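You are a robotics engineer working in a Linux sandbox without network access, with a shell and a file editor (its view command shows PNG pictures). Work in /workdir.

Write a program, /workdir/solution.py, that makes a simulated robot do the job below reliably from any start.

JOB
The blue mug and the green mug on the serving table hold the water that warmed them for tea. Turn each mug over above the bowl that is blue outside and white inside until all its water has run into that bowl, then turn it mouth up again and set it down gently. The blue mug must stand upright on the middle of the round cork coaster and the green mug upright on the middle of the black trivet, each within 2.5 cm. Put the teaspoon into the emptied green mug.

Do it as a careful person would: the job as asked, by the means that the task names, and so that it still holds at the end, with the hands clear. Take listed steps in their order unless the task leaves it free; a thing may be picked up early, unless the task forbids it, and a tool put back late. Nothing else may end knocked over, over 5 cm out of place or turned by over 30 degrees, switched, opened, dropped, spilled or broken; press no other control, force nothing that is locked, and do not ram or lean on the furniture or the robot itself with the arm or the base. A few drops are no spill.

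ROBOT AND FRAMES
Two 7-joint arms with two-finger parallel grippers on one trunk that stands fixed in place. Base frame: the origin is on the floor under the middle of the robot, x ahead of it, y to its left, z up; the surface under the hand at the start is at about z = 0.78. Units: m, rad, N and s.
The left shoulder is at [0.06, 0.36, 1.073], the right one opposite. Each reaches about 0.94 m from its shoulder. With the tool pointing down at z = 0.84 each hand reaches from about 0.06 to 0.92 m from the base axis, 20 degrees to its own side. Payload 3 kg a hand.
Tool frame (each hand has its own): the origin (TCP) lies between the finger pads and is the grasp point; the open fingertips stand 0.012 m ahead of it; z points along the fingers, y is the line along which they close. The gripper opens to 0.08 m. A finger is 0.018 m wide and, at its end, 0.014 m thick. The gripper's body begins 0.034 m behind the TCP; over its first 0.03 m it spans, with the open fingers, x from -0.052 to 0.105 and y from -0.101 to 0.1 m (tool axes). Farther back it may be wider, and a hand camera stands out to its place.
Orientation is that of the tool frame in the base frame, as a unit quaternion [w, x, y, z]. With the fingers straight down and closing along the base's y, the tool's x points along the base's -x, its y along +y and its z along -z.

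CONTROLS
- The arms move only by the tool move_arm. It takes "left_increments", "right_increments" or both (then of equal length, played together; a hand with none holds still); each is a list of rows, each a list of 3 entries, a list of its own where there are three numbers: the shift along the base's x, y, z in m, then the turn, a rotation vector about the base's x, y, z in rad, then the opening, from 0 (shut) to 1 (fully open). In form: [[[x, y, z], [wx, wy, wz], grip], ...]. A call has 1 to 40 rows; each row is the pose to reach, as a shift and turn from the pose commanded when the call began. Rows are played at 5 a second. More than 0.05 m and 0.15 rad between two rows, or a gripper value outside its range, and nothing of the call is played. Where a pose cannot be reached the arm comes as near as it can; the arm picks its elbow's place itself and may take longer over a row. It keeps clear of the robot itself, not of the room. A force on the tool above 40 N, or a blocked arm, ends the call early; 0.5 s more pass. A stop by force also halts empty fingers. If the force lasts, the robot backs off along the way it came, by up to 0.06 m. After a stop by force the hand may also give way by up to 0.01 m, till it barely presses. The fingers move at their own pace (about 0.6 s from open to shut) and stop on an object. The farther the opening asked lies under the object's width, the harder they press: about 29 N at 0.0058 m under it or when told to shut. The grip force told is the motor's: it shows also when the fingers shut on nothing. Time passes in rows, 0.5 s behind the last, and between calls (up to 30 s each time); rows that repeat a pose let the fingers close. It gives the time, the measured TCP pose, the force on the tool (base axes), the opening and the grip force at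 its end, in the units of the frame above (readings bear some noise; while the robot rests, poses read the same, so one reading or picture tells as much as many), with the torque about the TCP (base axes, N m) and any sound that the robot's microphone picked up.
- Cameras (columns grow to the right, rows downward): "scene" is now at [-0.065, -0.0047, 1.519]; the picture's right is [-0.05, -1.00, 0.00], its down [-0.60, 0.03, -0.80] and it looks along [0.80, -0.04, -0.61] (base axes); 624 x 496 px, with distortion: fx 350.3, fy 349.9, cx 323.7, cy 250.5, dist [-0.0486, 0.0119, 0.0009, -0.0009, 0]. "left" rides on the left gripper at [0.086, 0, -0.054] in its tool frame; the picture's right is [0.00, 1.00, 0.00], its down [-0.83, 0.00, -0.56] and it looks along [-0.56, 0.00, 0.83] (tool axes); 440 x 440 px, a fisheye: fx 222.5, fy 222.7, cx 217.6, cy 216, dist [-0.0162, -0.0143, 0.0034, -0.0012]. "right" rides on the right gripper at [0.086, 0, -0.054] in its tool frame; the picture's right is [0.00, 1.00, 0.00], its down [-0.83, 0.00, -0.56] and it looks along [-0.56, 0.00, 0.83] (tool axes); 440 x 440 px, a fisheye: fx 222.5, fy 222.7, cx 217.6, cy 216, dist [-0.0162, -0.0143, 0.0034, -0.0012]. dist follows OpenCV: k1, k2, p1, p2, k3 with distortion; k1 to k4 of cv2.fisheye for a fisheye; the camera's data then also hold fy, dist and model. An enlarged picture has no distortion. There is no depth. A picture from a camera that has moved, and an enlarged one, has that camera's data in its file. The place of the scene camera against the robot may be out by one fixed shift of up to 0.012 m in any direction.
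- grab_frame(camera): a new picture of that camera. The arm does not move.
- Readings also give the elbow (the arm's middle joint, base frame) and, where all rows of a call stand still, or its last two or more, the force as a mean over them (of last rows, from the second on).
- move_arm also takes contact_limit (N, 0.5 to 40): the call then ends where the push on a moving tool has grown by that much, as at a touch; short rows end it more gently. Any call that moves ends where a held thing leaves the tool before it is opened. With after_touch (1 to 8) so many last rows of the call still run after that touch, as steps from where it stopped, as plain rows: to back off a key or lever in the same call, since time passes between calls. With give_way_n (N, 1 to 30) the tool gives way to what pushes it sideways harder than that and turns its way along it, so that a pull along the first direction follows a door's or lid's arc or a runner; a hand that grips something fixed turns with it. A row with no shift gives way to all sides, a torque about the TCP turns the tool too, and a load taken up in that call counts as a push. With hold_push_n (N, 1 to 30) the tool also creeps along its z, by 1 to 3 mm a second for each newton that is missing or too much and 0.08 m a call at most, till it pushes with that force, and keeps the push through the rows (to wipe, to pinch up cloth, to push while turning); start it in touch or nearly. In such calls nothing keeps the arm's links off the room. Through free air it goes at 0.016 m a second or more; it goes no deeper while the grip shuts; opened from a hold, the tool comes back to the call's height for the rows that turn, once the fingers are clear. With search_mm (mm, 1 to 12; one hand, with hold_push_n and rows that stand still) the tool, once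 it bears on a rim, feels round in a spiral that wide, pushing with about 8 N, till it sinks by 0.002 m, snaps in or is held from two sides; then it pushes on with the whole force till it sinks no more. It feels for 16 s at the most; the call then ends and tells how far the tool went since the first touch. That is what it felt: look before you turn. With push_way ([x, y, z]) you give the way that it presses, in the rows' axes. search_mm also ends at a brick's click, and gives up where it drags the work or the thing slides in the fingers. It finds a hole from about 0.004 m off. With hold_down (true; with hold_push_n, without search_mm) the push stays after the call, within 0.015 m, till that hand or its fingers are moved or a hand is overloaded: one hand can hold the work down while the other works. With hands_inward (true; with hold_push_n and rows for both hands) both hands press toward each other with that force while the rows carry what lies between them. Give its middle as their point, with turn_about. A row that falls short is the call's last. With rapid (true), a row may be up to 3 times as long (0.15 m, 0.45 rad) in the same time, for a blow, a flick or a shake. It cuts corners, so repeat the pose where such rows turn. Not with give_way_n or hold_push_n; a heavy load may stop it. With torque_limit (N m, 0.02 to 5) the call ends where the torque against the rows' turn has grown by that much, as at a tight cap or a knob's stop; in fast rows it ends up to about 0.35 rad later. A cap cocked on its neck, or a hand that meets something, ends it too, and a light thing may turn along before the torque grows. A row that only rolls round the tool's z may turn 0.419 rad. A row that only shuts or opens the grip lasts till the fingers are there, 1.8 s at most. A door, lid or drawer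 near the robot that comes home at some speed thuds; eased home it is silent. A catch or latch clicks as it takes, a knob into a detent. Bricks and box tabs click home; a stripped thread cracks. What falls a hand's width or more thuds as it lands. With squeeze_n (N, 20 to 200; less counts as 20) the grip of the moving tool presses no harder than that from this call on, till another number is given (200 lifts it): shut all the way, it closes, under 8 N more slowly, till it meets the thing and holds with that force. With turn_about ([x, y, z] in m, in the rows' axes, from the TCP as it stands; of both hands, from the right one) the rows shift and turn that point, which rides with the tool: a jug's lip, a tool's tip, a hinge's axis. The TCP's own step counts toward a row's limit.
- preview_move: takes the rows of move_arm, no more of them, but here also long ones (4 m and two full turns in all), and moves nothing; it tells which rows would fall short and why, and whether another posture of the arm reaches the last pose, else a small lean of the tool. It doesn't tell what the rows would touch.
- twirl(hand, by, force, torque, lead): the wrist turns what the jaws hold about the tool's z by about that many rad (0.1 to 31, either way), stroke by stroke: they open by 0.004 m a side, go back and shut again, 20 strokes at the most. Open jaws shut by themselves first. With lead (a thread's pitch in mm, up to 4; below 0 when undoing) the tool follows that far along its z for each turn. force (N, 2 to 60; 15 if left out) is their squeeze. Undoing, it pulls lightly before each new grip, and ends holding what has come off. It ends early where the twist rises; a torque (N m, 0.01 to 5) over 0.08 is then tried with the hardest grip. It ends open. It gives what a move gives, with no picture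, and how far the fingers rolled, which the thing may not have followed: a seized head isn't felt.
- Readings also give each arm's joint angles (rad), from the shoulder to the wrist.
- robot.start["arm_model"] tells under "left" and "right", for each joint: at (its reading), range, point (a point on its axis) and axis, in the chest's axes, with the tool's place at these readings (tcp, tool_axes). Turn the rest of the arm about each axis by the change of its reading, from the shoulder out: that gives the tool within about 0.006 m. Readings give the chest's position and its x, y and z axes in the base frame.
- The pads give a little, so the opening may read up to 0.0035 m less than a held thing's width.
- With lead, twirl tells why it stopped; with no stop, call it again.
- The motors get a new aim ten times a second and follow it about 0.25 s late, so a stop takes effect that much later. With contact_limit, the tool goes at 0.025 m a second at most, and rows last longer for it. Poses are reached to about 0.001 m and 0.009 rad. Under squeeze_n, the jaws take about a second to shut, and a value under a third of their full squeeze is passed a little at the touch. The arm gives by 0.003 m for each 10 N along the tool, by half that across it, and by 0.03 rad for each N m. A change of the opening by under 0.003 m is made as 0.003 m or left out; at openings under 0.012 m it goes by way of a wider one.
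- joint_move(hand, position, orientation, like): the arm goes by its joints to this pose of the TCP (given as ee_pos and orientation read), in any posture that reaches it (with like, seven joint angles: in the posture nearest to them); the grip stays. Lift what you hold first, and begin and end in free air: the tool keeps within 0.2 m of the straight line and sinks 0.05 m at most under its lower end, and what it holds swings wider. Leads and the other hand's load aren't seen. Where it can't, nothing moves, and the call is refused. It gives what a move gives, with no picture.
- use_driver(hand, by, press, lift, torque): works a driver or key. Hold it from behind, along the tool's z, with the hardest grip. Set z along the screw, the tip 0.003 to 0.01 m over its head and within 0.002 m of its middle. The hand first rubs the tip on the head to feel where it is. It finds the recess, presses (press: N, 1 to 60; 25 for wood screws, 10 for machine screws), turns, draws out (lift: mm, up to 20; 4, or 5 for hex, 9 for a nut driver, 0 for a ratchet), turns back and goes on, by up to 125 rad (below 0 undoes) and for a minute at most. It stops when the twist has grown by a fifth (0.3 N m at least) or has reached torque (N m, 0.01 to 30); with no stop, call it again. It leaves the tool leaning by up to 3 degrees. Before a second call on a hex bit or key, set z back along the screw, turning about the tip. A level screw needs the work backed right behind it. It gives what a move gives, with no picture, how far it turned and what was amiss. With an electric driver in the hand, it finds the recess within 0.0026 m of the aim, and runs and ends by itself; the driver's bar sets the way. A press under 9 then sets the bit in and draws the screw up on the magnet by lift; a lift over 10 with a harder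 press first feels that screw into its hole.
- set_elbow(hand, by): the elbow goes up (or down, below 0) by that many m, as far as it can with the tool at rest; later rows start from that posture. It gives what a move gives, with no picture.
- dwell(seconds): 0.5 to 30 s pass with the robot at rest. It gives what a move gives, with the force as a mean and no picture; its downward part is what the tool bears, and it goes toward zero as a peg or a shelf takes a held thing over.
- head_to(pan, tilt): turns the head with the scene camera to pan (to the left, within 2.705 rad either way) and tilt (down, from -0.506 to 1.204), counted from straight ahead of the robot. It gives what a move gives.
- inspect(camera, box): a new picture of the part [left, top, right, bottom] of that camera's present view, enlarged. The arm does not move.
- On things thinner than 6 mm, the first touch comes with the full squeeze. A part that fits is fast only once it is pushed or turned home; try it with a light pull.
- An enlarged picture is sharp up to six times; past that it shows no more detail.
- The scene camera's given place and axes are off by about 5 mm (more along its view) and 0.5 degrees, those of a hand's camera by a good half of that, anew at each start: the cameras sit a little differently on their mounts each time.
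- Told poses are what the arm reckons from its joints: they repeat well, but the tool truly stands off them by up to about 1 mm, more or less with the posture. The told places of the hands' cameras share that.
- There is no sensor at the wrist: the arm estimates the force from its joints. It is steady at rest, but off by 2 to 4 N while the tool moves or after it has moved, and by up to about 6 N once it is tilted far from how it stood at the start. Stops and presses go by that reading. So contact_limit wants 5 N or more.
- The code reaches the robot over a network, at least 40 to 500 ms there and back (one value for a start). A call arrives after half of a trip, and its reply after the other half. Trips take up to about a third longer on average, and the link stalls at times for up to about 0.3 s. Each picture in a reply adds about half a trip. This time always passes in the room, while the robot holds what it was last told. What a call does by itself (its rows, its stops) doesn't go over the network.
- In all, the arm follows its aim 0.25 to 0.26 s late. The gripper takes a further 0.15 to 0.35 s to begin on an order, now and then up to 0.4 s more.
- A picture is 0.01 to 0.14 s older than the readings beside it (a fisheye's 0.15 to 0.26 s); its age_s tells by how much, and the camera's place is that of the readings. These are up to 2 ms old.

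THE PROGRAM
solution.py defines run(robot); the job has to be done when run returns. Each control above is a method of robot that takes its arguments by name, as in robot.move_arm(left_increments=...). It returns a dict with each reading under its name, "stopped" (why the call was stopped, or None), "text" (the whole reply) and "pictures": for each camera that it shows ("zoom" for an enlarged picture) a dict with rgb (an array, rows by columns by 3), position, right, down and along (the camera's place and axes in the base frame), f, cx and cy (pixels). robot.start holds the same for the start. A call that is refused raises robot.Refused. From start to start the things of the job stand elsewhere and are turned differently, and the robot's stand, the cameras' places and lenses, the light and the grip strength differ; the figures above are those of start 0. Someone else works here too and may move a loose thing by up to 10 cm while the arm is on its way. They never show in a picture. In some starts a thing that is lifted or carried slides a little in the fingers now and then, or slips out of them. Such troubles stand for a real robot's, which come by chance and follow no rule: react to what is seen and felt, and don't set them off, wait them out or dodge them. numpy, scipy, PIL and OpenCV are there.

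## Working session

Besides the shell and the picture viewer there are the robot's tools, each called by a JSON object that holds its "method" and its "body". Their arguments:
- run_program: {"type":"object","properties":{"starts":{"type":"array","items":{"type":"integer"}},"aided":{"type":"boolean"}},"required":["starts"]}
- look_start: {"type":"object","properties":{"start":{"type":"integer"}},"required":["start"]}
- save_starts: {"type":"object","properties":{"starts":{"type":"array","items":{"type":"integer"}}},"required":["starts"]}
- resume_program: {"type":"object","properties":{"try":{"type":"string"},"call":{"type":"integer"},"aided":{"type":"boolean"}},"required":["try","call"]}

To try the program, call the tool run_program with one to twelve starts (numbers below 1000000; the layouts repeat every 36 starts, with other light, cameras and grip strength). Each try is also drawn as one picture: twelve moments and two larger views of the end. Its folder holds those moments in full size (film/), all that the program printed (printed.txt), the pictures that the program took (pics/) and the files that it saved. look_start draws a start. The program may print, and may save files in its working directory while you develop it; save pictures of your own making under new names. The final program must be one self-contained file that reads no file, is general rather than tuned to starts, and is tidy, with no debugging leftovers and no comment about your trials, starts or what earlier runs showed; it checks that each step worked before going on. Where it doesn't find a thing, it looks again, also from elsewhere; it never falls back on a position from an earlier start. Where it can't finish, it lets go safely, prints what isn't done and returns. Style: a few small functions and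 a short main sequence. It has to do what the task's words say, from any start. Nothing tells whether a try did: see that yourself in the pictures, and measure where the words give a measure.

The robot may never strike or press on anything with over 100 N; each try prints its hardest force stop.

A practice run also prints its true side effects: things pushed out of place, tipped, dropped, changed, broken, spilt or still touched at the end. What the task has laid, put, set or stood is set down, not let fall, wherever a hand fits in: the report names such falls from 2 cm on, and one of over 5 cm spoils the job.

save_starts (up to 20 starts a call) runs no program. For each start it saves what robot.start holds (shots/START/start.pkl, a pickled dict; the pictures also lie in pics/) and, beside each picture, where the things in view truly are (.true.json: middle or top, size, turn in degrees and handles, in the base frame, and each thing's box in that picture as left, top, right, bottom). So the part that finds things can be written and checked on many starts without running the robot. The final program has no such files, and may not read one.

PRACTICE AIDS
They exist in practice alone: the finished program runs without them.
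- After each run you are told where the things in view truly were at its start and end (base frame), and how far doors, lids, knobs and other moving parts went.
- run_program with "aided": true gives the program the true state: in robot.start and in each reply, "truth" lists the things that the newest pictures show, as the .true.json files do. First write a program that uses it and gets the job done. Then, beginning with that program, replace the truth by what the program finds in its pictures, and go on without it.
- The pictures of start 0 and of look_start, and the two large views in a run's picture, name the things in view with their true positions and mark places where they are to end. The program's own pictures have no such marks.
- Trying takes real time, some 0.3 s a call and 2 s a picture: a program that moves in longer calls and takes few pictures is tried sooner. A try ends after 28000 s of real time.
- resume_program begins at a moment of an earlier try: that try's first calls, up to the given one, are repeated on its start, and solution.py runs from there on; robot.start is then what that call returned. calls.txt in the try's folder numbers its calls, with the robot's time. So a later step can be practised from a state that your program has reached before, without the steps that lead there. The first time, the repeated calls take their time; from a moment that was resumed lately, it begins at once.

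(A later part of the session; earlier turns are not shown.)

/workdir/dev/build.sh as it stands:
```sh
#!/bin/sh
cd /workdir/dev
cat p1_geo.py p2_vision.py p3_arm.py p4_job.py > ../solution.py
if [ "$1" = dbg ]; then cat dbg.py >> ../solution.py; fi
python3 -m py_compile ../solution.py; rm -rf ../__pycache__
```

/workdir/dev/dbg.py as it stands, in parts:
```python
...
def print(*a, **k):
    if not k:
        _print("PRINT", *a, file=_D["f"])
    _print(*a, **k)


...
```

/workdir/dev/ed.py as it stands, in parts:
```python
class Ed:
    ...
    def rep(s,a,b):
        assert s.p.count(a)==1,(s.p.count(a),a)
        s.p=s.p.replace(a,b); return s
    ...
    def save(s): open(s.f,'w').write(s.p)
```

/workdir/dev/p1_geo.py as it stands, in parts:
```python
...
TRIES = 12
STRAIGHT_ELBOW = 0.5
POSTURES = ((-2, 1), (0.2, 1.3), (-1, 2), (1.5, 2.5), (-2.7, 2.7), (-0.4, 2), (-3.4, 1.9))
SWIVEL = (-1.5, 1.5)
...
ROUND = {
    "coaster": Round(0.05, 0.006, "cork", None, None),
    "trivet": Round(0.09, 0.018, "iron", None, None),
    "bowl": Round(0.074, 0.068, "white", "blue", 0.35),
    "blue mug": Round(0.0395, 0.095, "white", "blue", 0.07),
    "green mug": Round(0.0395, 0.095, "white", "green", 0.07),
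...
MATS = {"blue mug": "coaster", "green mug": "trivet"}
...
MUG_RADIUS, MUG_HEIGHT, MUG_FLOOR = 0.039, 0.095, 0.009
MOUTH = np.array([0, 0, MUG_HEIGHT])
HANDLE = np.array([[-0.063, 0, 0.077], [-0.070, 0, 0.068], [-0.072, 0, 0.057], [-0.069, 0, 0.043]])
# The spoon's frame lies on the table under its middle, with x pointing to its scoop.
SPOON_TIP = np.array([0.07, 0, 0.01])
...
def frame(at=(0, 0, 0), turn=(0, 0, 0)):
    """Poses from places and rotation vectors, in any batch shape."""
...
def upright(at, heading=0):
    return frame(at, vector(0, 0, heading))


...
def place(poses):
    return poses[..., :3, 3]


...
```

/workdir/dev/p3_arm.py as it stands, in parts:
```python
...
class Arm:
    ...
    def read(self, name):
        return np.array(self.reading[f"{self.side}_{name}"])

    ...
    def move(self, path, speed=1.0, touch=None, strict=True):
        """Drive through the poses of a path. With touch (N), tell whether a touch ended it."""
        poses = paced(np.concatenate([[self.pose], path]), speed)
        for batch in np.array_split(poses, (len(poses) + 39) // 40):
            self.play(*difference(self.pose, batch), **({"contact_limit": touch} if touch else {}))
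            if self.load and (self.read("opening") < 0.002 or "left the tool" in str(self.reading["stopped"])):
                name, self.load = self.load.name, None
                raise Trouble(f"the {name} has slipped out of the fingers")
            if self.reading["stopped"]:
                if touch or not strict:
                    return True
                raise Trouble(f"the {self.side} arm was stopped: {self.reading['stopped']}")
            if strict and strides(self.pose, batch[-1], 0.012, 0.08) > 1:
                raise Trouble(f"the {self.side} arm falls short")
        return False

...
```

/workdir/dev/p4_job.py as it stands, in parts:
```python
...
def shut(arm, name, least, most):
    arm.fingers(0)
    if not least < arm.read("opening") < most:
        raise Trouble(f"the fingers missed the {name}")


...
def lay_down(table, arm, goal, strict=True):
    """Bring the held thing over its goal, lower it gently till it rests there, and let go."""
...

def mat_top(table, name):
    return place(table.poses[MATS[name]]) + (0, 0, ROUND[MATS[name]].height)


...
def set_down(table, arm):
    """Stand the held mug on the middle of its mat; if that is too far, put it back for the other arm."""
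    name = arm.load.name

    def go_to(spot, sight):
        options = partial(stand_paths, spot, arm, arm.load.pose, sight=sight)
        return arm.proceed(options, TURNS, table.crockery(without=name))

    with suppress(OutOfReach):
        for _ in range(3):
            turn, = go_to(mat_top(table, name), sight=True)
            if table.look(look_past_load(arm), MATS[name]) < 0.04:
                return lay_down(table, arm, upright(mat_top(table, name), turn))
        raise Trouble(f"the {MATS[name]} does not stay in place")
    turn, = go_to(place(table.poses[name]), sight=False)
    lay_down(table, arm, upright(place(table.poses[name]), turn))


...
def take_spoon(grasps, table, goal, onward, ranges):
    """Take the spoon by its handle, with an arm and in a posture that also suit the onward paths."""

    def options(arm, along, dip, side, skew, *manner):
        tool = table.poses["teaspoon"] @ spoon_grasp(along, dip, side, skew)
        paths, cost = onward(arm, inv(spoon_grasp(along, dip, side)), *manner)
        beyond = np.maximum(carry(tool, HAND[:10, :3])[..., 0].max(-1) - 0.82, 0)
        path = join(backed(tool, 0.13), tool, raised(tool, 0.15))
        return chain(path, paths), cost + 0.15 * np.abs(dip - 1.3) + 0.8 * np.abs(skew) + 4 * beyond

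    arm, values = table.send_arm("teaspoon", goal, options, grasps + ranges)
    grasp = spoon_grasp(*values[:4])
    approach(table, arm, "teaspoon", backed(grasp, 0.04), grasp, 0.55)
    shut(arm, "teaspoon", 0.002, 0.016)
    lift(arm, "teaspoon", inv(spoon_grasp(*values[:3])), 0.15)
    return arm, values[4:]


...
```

```bash
cd /workdir/dev; cat > /tmp/e.py <<'EOF'
from ed import Ed
e = Ed('p3_arm.py')
e.rep('self.read("opening") < 0.002 or', 'self.read("opening") < EMPTY or')
e.save()
e = Ed('p4_job.py')
e.rep('shut(arm, "teaspoon", 0.002, 0.016)', 'shut(arm, "teaspoon", EMPTY, 0.016)')
e.rep('''def mat_top(table, name):
    return place(table.poses[MATS[name]]) + (0, 0, ROUND[MATS[name]].height)
''', '''def mat_top(table, name):
    return place(table.poses[MATS[name]]) + (0, 0, ROUND[MATS[name]].height)
''')
e.save()
e = Ed('p1_geo.py')
e.rep('STRAIGHT_ELBOW = 0.5\n', 'EMPTY = 0.0007  # shut fingers that read less hold nothing\nSTRAIGHT_ELBOW = 0.5\n')
e.save()
EOF
PYTHONPATH=. python3 /tmp/e.py; cat ed.py; sh build.sh dbg; cat ../runs/042_start13/printed.txt; ls ../runs/042_start13; grep -n "op 0.0 \|op 0.000" ../runs/042_start*/dbg.txt | head -20
```

```text
class Ed:
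    def __init__(s,f): s.f='/workdir/dev/'+f; s.p=open(s.f).read()
    def rep(s,a,b):
        assert s.p.count(a)==1,(s.p.count(a),a)
        s.p=s.p.replace(a,b); return s
    def between(s,a,b,new):
        i=s.p.index(a); j=s.p.index(b,i) if b else len(s.p); s.p=s.p[:i]+new+s.p[j:]; return s
    def save(s): open(s.f,'w').write(s.p)
Done.
calls.txt
dbg.txt
film
film.png
log.pkl
pics
printed.txt
solution.py
../runs/042_start23/dbg.txt:295:   #205 526s move_ r 15 [ 0.759 -0.128  0.898] [-0.2   1.06  0.87  1.17 -0.7   1.33  0.67] F [ 0.3 -0.7  0.2] op 0.0 20.4 STOP stopped in row 11 (right hand): the held thing left the tool; the commanded pose is now the measured one 
```

```bash
cd /workdir/dev; cat > /tmp/e.py <<'EOF'
from ed import Ed
e = Ed('p4_job.py')
e.rep('''                return lay_down(table, arm, upright(mat_top(table, name), turn))
''', '''                return lay_down(table, arm, upright(mat_top(table, name), turn) @ frame(-MUG_MIDDLE))
''')
e.save()
e = Ed('p1_geo.py')
e.rep('MOUTH = np.array([0, 0, MUG_HEIGHT])\n', 'MOUTH = np.array([0, 0, MUG_HEIGHT])\nMUG_MIDDLE = np.array([-0.005, 0, 0])  # with the handle counted in\n')
e.save()
EOF
PYTHONPATH=. python3 /tmp/e.py; sh build.sh dbg
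```

```text
(no output)
```

{"method": "run_program", "body": {"starts": [5,41,0,1], "aided": true}}

```text
start 5: the program ran to its end; ended at 434 s after 148 calls; force stops 0; side effects: none; picture: runs/044_start5/film.png
truly, at the start (base frame, m): mug middle [0.955, 0.405, 0.827], turned 180.0 degrees; slop bowl middle [0.694, 0.195, 0.814], turned -113.0 degrees; coaster top [0.719, 0.41, 0.786], turned -166.0 degrees; mug middle [0.629, -0.132, 0.827], turned 180.0 degrees; trivet top [0.646, -0.401, 0.798], turned 39.0 degrees; teaspoon middle [0.712, 0.035, 0.787], turned 0.0 degrees; trivet middle [0.646, -0.401, 0.789], turned 39.0 degrees; tea bag middle [0.834, -0.234, 0.784]; tea bag middle [0.833, -0.172, 0.784]
truly, at the end (base frame, m): mug middle [0.705, 0.403, 0.833], turned -148.0 degrees; slop bowl middle [0.694, 0.195, 0.814], turned -113.0 degrees; coaster top [0.719, 0.41, 0.786], turned -166.0 degrees; mug middle [0.633, -0.399, 0.845], turned 179.0 degrees; trivet top [0.646, -0.401, 0.798], turned 39.0 degrees; teaspoon middle [0.646, -0.381, 0.869], turned -107.0 degrees; trivet middle [0.646, -0.401, 0.789], turned 39.0 degrees; coaster middle [0.719, 0.41, 0.783], turned -166.0 degrees; sponge middle [0.875, -0.65, 0.796]
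truly, parts that move: kettle lid turns from 0 (shut) to 82 (open) degrees: -0 at the start, -0 to -0 on the way, -0 at the end; kettle switch turns from 0 (shut) to 14 (open) degrees: 0 at the start, 0 to 0 on the way, 0 at the end; left serving table drawer slides from 0 (shut) to 340 (open) mm: 0 at the start, 0 to 0 on the way, 0 at the end; middle serving table drawer slides from 0 (shut) to 340 (open) mm: 0 at the start, 0 to 0 on the way, 0 at the end
Done.

start 41: the program ran to its end; ended at 357 s after 146 calls; force stops 0; side effects: none; picture: runs/044_start41/film.png
truly, at the start (base frame, m): mug middle [0.955, 0.405, 0.827], turned 180.0 degrees; slop bowl middle [0.694, 0.195, 0.814], turned -113.0 degrees; coaster top [0.719, 0.41, 0.786], turned -166.0 degrees; mug middle [0.629, -0.132, 0.827], turned 180.0 degrees; trivet top [0.646, -0.401, 0.798], turned 39.0 degrees; teaspoon middle [0.712, 0.035, 0.787], turned 0.0 degrees; coaster middle [0.719, 0.41, 0.783], turned -166.0 degrees; trivet middle [0.646, -0.401, 0.789], turned 39.0 degrees
truly, at the end (base frame, m): mug middle [0.707, 0.401, 0.833], turned -141.0 degrees; slop bowl middle [0.694, 0.195, 0.814], turned -113.0 degrees; coaster top [0.719, 0.41, 0.786], turned -166.0 degrees; mug middle [0.63, -0.401, 0.845], turned -174.0 degrees; trivet top [0.646, -0.401, 0.798], turned 39.0 degrees; teaspoon middle [0.643, -0.379, 0.869], turned -109.0 degrees; trivet middle [0.646, -0.401, 0.789], turned 39.0 degrees; coaster middle [0.719, 0.41, 0.783], turned -166.0 degrees; sponge middle [0.875, -0.65, 0.796]
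truly, parts that move: kettle lid turns from 0 (shut) to 82 (open) degrees: -0 at the start, -0 to -0 on the way, -0 at the end; kettle switch turns from 0 (shut) to 14 (open) degrees: 0 at the start, 0 to 0 on the way, 0 at the end; left serving table drawer slides from 0 (shut) to 340 (open) mm: 0 at the start, 0 to 0 on the way, 0 at the end; middle serving table drawer slides from 0 (shut) to 340 (open) mm: 0 at the start, 0 to 0 on the way, 0 at the end
Done.

start 0: the program ran to its end; ended at 319 s after 131 calls; force stops 0; side effects: none; picture: runs/044_start0/film.png
truly, at the start (base frame, m): mug middle [0.823, 0.312, 0.827], turned 180.0 degrees; slop bowl middle [0.804, -0.01, 0.814], turned 93.0 degrees; coaster top [0.62, 0.394, 0.786], turned 99.0 degrees; mug middle [0.705, -0.154, 0.827], turned 180.0 degrees; trivet top [0.641, -0.318, 0.798], turned 79.0 degrees; teaspoon middle [0.599, 0.06, 0.787], turned -52.0 degrees; trivet middle [0.641, -0.318, 0.789], turned 79.0 degrees; coaster middle [0.62, 0.394, 0.783], turned 99.0 degrees; tea bag middle [0.833, -0.172, 0.784]; tea bag middle [0.834, -0.234, 0.784]; tumbler middle [0.91, -0.205, 0.826], turned -90.0 degrees
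truly, at the end (base frame, m): mug middle [0.604, 0.399, 0.833], turned 179.0 degrees; slop bowl middle [0.804, -0.01, 0.814], turned 93.0 degrees; coaster top [0.62, 0.394, 0.786], turned 99.0 degrees; mug middle [0.628, -0.311, 0.845], turned 154.0 degrees; teaspoon middle [0.639, -0.301, 0.867], turned -72.0 degrees; coaster middle [0.62, 0.394, 0.783], turned 99.0 degrees; sponge middle [0.875, -0.65, 0.796]; trivet middle [0.641, -0.318, 0.789], turned 79.0 degrees
truly, parts that move: kettle switch turns from 0 (shut) to 14 (open) degrees: 0 at the start, 0 to 0 on the way, 0 at the end; kettle lid turns from 0 (shut) to 82 (open) degrees: -0 at the start, -0 to -0 on the way, -0 at the end; left serving table drawer slides from 0 (shut) to 340 (open) mm: 0 at the start, 0 to 0 on the way, 0 at the end; middle serving table drawer slides from 0 (shut) to 340 (open) mm: 0 at the start, 0 to 0 on the way, 0 at the end
Done.

start 1: the program ran to its end; ended at 330 s after 147 calls; force stops 0; side effects: none; picture: runs/044_start1/film.png
truly, at the start (base frame, m): mug middle [0.739, 0.273, 0.827], turned 180.0 degrees; slop bowl middle [0.856, 0.029, 0.814], turned 68.0 degrees; coaster top [0.664, 0.141, 0.786], turned -94.0 degrees; mug middle [0.599, -0.187, 0.827], turned 180.0 degrees; trivet top [0.659, -0.545, 0.798], turned -101.0 degrees; teaspoon middle [0.656, -0.102, 0.787], turned -170.0 degrees; coaster middle [0.664, 0.141, 0.783], turned -94.0 degrees
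truly, at the end (base frame, m): mug middle [0.649, 0.142, 0.833], turned -178.0 degrees; slop bowl middle [0.856, 0.029, 0.814], turned 68.0 degrees; coaster top [0.664, 0.141, 0.786], turned -94.0 degrees; mug middle [0.645, -0.542, 0.845], turned -180.0 degrees; trivet top [0.659, -0.545, 0.798], turned -101.0 degrees; teaspoon middle [0.661, -0.526, 0.867], turned -108.0 degrees; trivet middle [0.659, -0.545, 0.789], turned -101.0 degrees; sponge middle [0.875, -0.7, 0.796]
truly, parts that move: kettle switch turns from 0 (shut) to 14 (open) degrees: 0 at the start, 0 to 0 on the way, 0 at the end; kettle lid turns from 0 (shut) to 82 (open) degrees: -0 at the start, -0 to -0 on the way, -0 at the end; left serving table drawer slides from 0 (shut) to 340 (open) mm: 0 at the start, 0 to 0 on the way, 0 at the end; middle serving table drawer slides from 0 (shut) to 340 (open) mm: 0 at the start, 0 to 0 on the way, 0 at the end; dial turns from 0 (shut) to 355 (open) degrees: 0 at the start, 0 to 0 on the way, 0 at the end
Trying to put the teaspoon into the green mug: the teaspoon is not where the hand was going.
Done.
```

View /workdir/runs/044_start41/film.png

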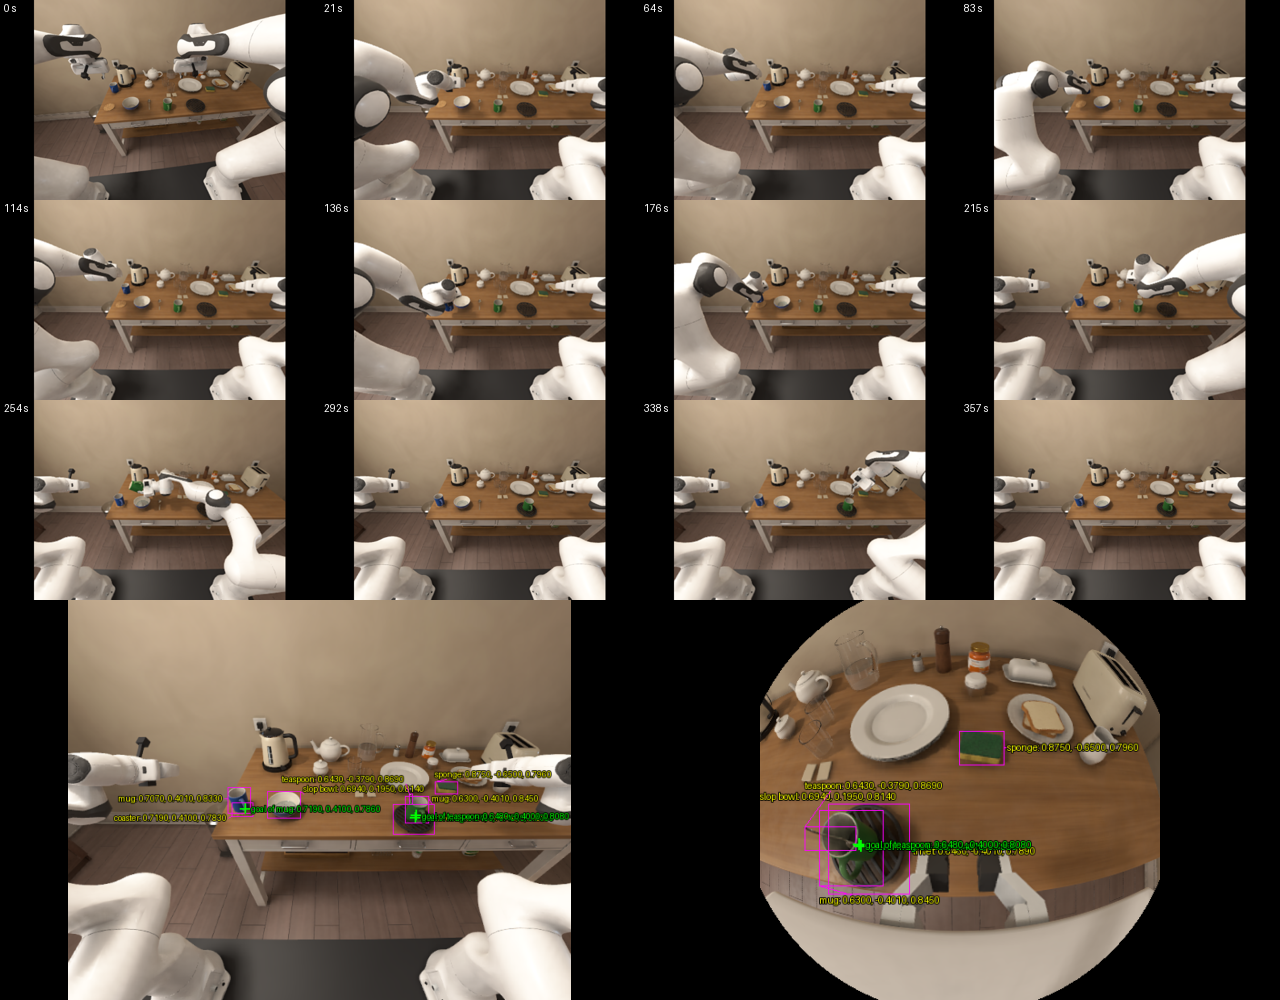

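```bash
cd /workdir; cat runs/044_start41/dbg.txt | tail -70 | cut -c1-200
```

```text
  look bowl off 1.4 heading 0.0
   #93 248s move_ r 27 [0.669 0.235 0.953] [ 0.15  1.13  0.89  1.28 -0.    0.39 -2.52] F [-2.4 -1.  -2.6] op 0.079 44.0  
   #94 254s move_ r 26 [0.693 0.199 0.99 ] [-0.05  1.46  1.25  1.11  0.56  0.78 -2.03] F [-1.8  1.7 -3.2] op 0.079 44.1  
   #96 263s move_ r 28 [0.565 0.142 0.957] [-0.03  0.67  0.83  1.92 -0.56  0.26 -3.27] F [-1.2  0.3 -1.3] op 0.079 44.4  
 #97 held green mug tcp [-1.943  0.987 75.158] dip 58.6 tilt 2 h 79 err [ 0.5 -0.7  0.7] yaw -99.0 tilt 3 z [0.878, 0.98]
 plan room 0.35 cost 0.06 [-1.283 -0.004]
   #98 265s joint r 0 [0.565 0.142 0.956] [-0.14  0.76  0.94  1.89 -0.8   0.32 -3.11] F [-2.1  1.4 -2.9] op 0.079 44.0  
   #99 266s joint r 0 [0.564 0.142 0.956] [-0.21  0.85  1.05  1.87 -0.99  0.4  -3.  ] F [-1.6  0.2 -1.5] op 0.079 44.0  
   #100 267s joint r 0 [0.564 0.143 0.957] [-0.28  0.97  1.16  1.85 -1.17  0.5  -2.92] F [-1.4  0.4 -2.2] op 0.079 44.0  
   #101 268s joint r 0 [0.565 0.142 0.957] [-0.34  1.12  1.28  1.84 -1.34  0.63 -2.87] F [-2.2  1.4 -2.7] op 0.079 43.9  
   #102 272s move_ r 15 [ 0.611 -0.223  0.971] [-1.14  0.48  1.42  2.32 -1.42  0.65 -1.64] F [-1.1  0.1 -3.7] op 0.079 44.2  
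 #103 held green mug tcp [-2.391  0.726 75.622] dip 60.3 tilt 2 h -0 err [ 0.7 -0.8 -0.5] yaw -178.0 tilt 1 z [0.894, 0.991]
 #103 find trivet 0.93 [ 0.648 -0.401  0.78 ] h 0 err [ 1.8 -0.3 -9. ] yaw 39.0 tilt 0 z [0.78, 0.798]
  look trivet off 4.2 heading 0.0
   #104 275s move_ r 11 [ 0.65 -0.4   0.97] [-1.42  0.62  1.36  2.26 -1.38  0.57 -2.04] F [-1.2  2.2 -2. ] op 0.079 44.4  
 #105 held green mug tcp [-2.379  0.997 75.8  ] dip 60.3 tilt 0 h -0 err [ 0.5 -0.9 -0.9] yaw -178.0 tilt 1 z [0.894, 0.992]
   #106 278s move_ r 9 [ 0.651 -0.4    0.914] [-1.28  0.68  1.17  2.23 -1.57  0.53 -1.91] F [-1.3  0.3 -3. ] op 0.079 43.8  
 #107 held green mug tcp [-2.504  0.973 75.453] dip 60.3 tilt 0 h 0 err [ 1.  -0.8 -1. ] yaw -178.0 tilt 1 z [0.838, 0.936]
   #108 280s move_ r 6 [ 0.651 -0.4    0.885] [-1.22  0.74  1.11  2.21 -1.7   0.53 -1.81] F [ 0.2  0.1 -3. ] op 0.079 44.2  
   #109 283s move_ r 15 [ 0.65  -0.4    0.874] [-1.2   0.75  1.08  2.2  -1.73  0.53 -1.78] F [ 0.4 -0.5 -1.9] op 0.079 43.7 STOP stopped in row 9 (right hand): the force on the tool changed by as much
   #110 284s move_ r 4 [ 0.65  -0.4    0.874] [-1.2   0.75  1.08  2.2  -1.73  0.53 -1.78] F [ 0.2 -0.5  1.2] op 0.08 0.2  
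   #111 286s move_ r 8 [ 0.621 -0.394  0.926] [-1.38  0.58  1.25  2.34 -1.56  0.48 -1.86] F [-2.  -0.1  1. ] op 0.08 0.0  
   #112 289s move_ r 8 [ 0.621 -0.394  1.08 ] [-1.81  0.61  1.84  2.32 -1.12  0.73 -2.23] F [-0.4  0.5  1.6] op 0.08 0.1  
   #113 291s joint r 0 [ 0.6  -0.6   1.08] [-1.8   0.42  1.18  2.1  -2.02 -0.28 -1.81] F [-0.2 -0.5  2.4] op 0.08 0.0  
 #118 find trivet 0.44 [ 0.645 -0.403  0.78 ] h 0 err [-0.7 -2.1 -9. ] yaw 39.0 tilt 0 z [0.78, 0.798]
 #118 find trivet 0.77 [ 0.645 -0.402  0.78 ] h 0 err [-0.9 -1.5 -9. ] yaw 39.0 tilt 0 z [0.78, 0.798]
 #118 find bowl 0.92 [0.696 0.195 0.78 ] h 0 err [  2.1  -0.5 -34. ] yaw -113.0 tilt 0 z [0.78, 0.848]
 #118 find bowl 0.91 [0.696 0.195 0.78 ] h 0 err [  2.2  -0.4 -34. ] yaw -113.0 tilt 0 z [0.78, 0.848]
 #118 find blue mug 0.77 [0.725 0.413 0.786] h 0 err [  3.6   0.2 -47. ] yaw -141.0 tilt 0 z [0.786, 0.881]
 #118 find green mug 0.37 [ 0.647 -0.402  0.798] h 0 err [ -1.6  -3.  -47. ] yaw -174.0 tilt 0 z [0.798, 0.893]
 #118 find green mug 0.97 [ 0.648 -0.401  0.798] h 0 err [ -1.   -2.3 -47. ] yaw -174.0 tilt 0 z [0.798, 0.893]
 #118 find teaspoon 0.98 [0.714 0.032 0.78 ] h 0 err [ 2. -3. -7.] yaw 0.0 tilt 0 z [0.78, 0.794]
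 #118 find teaspoon 0.98 [0.714 0.032 0.78 ] h 0 err [ 2. -3. -7.] yaw 0.0 tilt 0 z [0.78, 0.794]
 #118 find teaspoon 0.58 [ 0.954 -0.25   0.78 ] h -16 err [ 242. -285.   -7.] yaw 0.0 tilt 0 z [0.78, 0.794]
SURVEY unseen ['coaster'] ['blue mug 5', 'green mug 3']
 plan room 0.24 cost 0.28 [ 0.022 -0.035  0.909 -1.     0.269 -1.35   0.257]
   #122 312s joint r 0 [0.602 0.012 1.08 ] [-0.37  0.22  0.99  2.08 -0.92  0.44 -2.1 ] F [-0.8  0.7  0.7] op 0.08 0.0  
   #123 315s move_ r 9 [0.603 0.01  0.898] [-0.08  0.57  0.67  2.02 -1.68  0.41 -1.48] F [-0.1  0.7  1.2] op 0.08 0.1  
   #124 316s move_ r 4 [0.603 0.01  0.898] [-0.08  0.57  0.67  2.02 -1.68  0.41 -1.48] F [-0.2  0.5  2.3] op 0.0441 0.0  
 #125 find teaspoon 0.98 [0.714 0.034 0.78 ] h 0 err [ 2. -1. -7.] yaw 0.0 tilt 0 z [0.78, 0.794]
  look teaspoon off 2.0 heading 0.0
   #126 319s move_ r 7 [0.655 0.028 0.828] [ 0.02  0.84  0.58  1.76 -1.77  0.44 -1.49] F [-2.5 -0.1  0. ] op 0.0441 0.0  
 #127 find teaspoon 0.96 [0.714 0.034 0.78 ] h 0 err [ 2. -1. -7.] yaw 0.0 tilt 0 z [0.78, 0.794]
  look teaspoon off 0.0 heading 0.0
   #128 324s move_ r 14 [0.679 0.034 0.796] [ 0.06  0.96  0.55  1.63 -1.78  0.43 -1.52] F [-1.8  0.4  1.1] op 0.0441 0.0  
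   #129 325s move_ r 4 [0.679 0.034 0.801] [ 0.05  0.95  0.56  1.64 -1.78  0.43 -1.53] F [-1.5 -1.7 12. ] op 0.0013 44.0  
   #130 329s move_ r 15 [0.679 0.034 0.946] [-0.09  0.69  0.74  1.78 -1.42  0.5  -1.84] F [-2.4  0.3  2.3] op 0.0013 44.3  
 plan room 0.38 cost 0.00 [ 0.    -1.367  0.25 ]
   #131 335s move_ r 16 [ 0.77  -0.296  1.015] [-0.1   0.64  0.48  1.42 -0.96  1.36 -1.15] F [-1.9  3.2  0.8] op 0.0013 44.0  
 #132 held teaspoon tcp [-34.697  -0.     15.998] dip 52.1 tilt 0 h -78 err [3.1 0.8 5.5] yaw -88.0 tilt 87 z [0.985, 1.016]
 #132 find green mug 0.86 [ 0.647 -0.401  0.798] h 0 err [ -1.9  -1.8 -47. ] yaw -174.0 tilt 0 z [0.798, 0.893]
  look green mug off 1.0 heading -0.2
   #133 338s move_ r 13 [ 0.646 -0.397  1.034] [-1.06  0.48  0.95  1.8   0.24  1.28 -2.  ] F [-1.2 -0.3  1.1] op 0.0013 43.7  
   #134 344s move_ r 22 [ 0.646 -0.397  0.915] [-0.97  0.65  0.84  1.88  0.16  1.07 -2.04] F [-1.5  0.6  0.9] op 0.0013 43.9  
   #135 346s move_ r 4 [ 0.646 -0.397  0.915] [-0.97  0.65  0.84  1.88  0.16  1.07 -2.04] F [-1.4  0.6  1.1] op 0.0154 0.0  
   #136 348s move_ r 8 [ 0.654 -0.433  0.962] [-1.01  0.62  0.85  1.78  0.16  1.22 -2.05] F [-3.   1.   2.4] op 0.0154 0.1  
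   #137 350s move_ r 6 [ 0.653 -0.434  1.08 ] [-1.05  0.48  0.91  1.65  0.24  1.44 -1.99] F [-0.9  1.7 -0.1] op 0.0154 0.0  
   #138 354s joint r 0 [ 0.6   -0.599  1.08 ] [-1.78  0.4   1.16  2.11 -1.98 -0.29 -1.84] F [0.7 2.6 2. ] op 0.0154 0.0  
 changed 0.048
 #146 find trivet 0.44 [ 0.645 -0.403  0.78 ] h 0 err [-0.6 -2.1 -9. ] yaw 39.0 tilt 0 z [0.78, 0.798]
 #146 find trivet 0.77 [ 0.645 -0.402  0.78 ] h 0 err [-1.1 -1.4 -9. ] yaw 39.0 tilt 0 z [0.78, 0.798]
 #146 find bowl 0.92 [0.696 0.195 0.78 ] h 0 err [  2.1  -0.5 -34. ] yaw -113.0 tilt 0 z [0.78, 0.848]
 #146 find bowl 0.91 [0.696 0.195 0.78 ] h 0 err [  2.2  -0.4 -34. ] yaw -113.0 tilt 0 z [0.78, 0.848]
 #146 find blue mug 0.76 [0.725 0.413 0.786] h 0 err [  3.6   0.2 -47. ] yaw -141.0 tilt 0 z [0.786, 0.881]
 #146 find green mug 0.94 [ 0.648 -0.401  0.798] h 0 err [ -1.   -2.2 -47. ] yaw -174.0 tilt 0 z [0.798, 0.893]
 #146 find teaspoon 0.40 [0.762 0.39  0.78 ] h -156 err [119. 769. -89.] yaw -109.0 tilt 101 z [0.8, 0.939]
 #146 find teaspoon 0.57 [ 0.954 -0.25   0.78 ] h -16 err [311. 129. -89.] yaw -109.0 tilt 101 z [0.8, 0.939]
 #146 find teaspoon 0.58 [ 0.954 -0.25   0.78 ] h -16 err [311. 129. -89.] yaw -109.0 tilt 101 z [0.8, 0.939]
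SURVEY unseen ['coaster', 'teaspoon'] ['blue mug 5', 'green mug 3']
PRINT Done.
```

```bash
cd /workdir; cat > dev/ok.py <<'EOF'
import sys,glob,re
for d in sorted(glob.glob(f'/workdir/runs/{sys.argv[1]}_*')):
    t=open(d+'/dbg.txt').read().split('\n')
    pours=[l for l in t if l.startswith(' plan') and len(l.split('[')[1].split())==8 ]
    rooms=[float(l.split()[2]) for l in t if l.startswith(' plan')]
    print(d.split('/')[-1],'minroom',min(rooms),'turned',[l.split('[')[1].strip(' ]').split()[6] for l in pours if len(l.split('[')[1].strip(' ]').split())==8],'changed',[l.split()[1] for l in t if 'changed 0' in l[:11]],'refused',sum('REFUSED' in l for l in t))
EOF
python3 dev/ok.py 044; python3 dev/ok.py 042
```

```text
044_start0 minroom 0.23 turned ['2.385', '2.379'] changed ['0.010333333333333333'] refused 0
044_start1 minroom 0.22 turned ['2.554', '2.578'] changed ['0.04133333333333333'] refused 0
044_start41 minroom 0.19 turned ['2.483', '2.204'] changed ['0.048'] refused 0
044_start5 minroom 0.24 turned ['2.535'] changed ['0.04833333333333333'] refused 0
042_start11 minroom 0.22 turned ['2.15'] changed ['0.011'] refused 0
042_start13 minroom 0.13 turned [] changed ['0.111'] refused 0
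042_start2 minroom 0.33 turned ['2.6'] changed ['0.013333333333333334'] refused 0
042_start23 minroom 0.24 turned ['2.588', '2.501'] changed ['0.021666666666666667'] refused 0
042_start24 minroom 0.14 turned ['2.443'] changed ['0.013666666666666667'] refused 0
042_start29 minroom 0.25 turned ['2.554', '2.593'] changed ['0.01633333333333333'] refused 0
042_start41 minroom 0.21 turned ['2.579'] changed ['0.011333333333333334'] refused 0
042_start5 minroom 0.2 turned ['2.598', '2.167'] changed ['0.018'] refused 0
```

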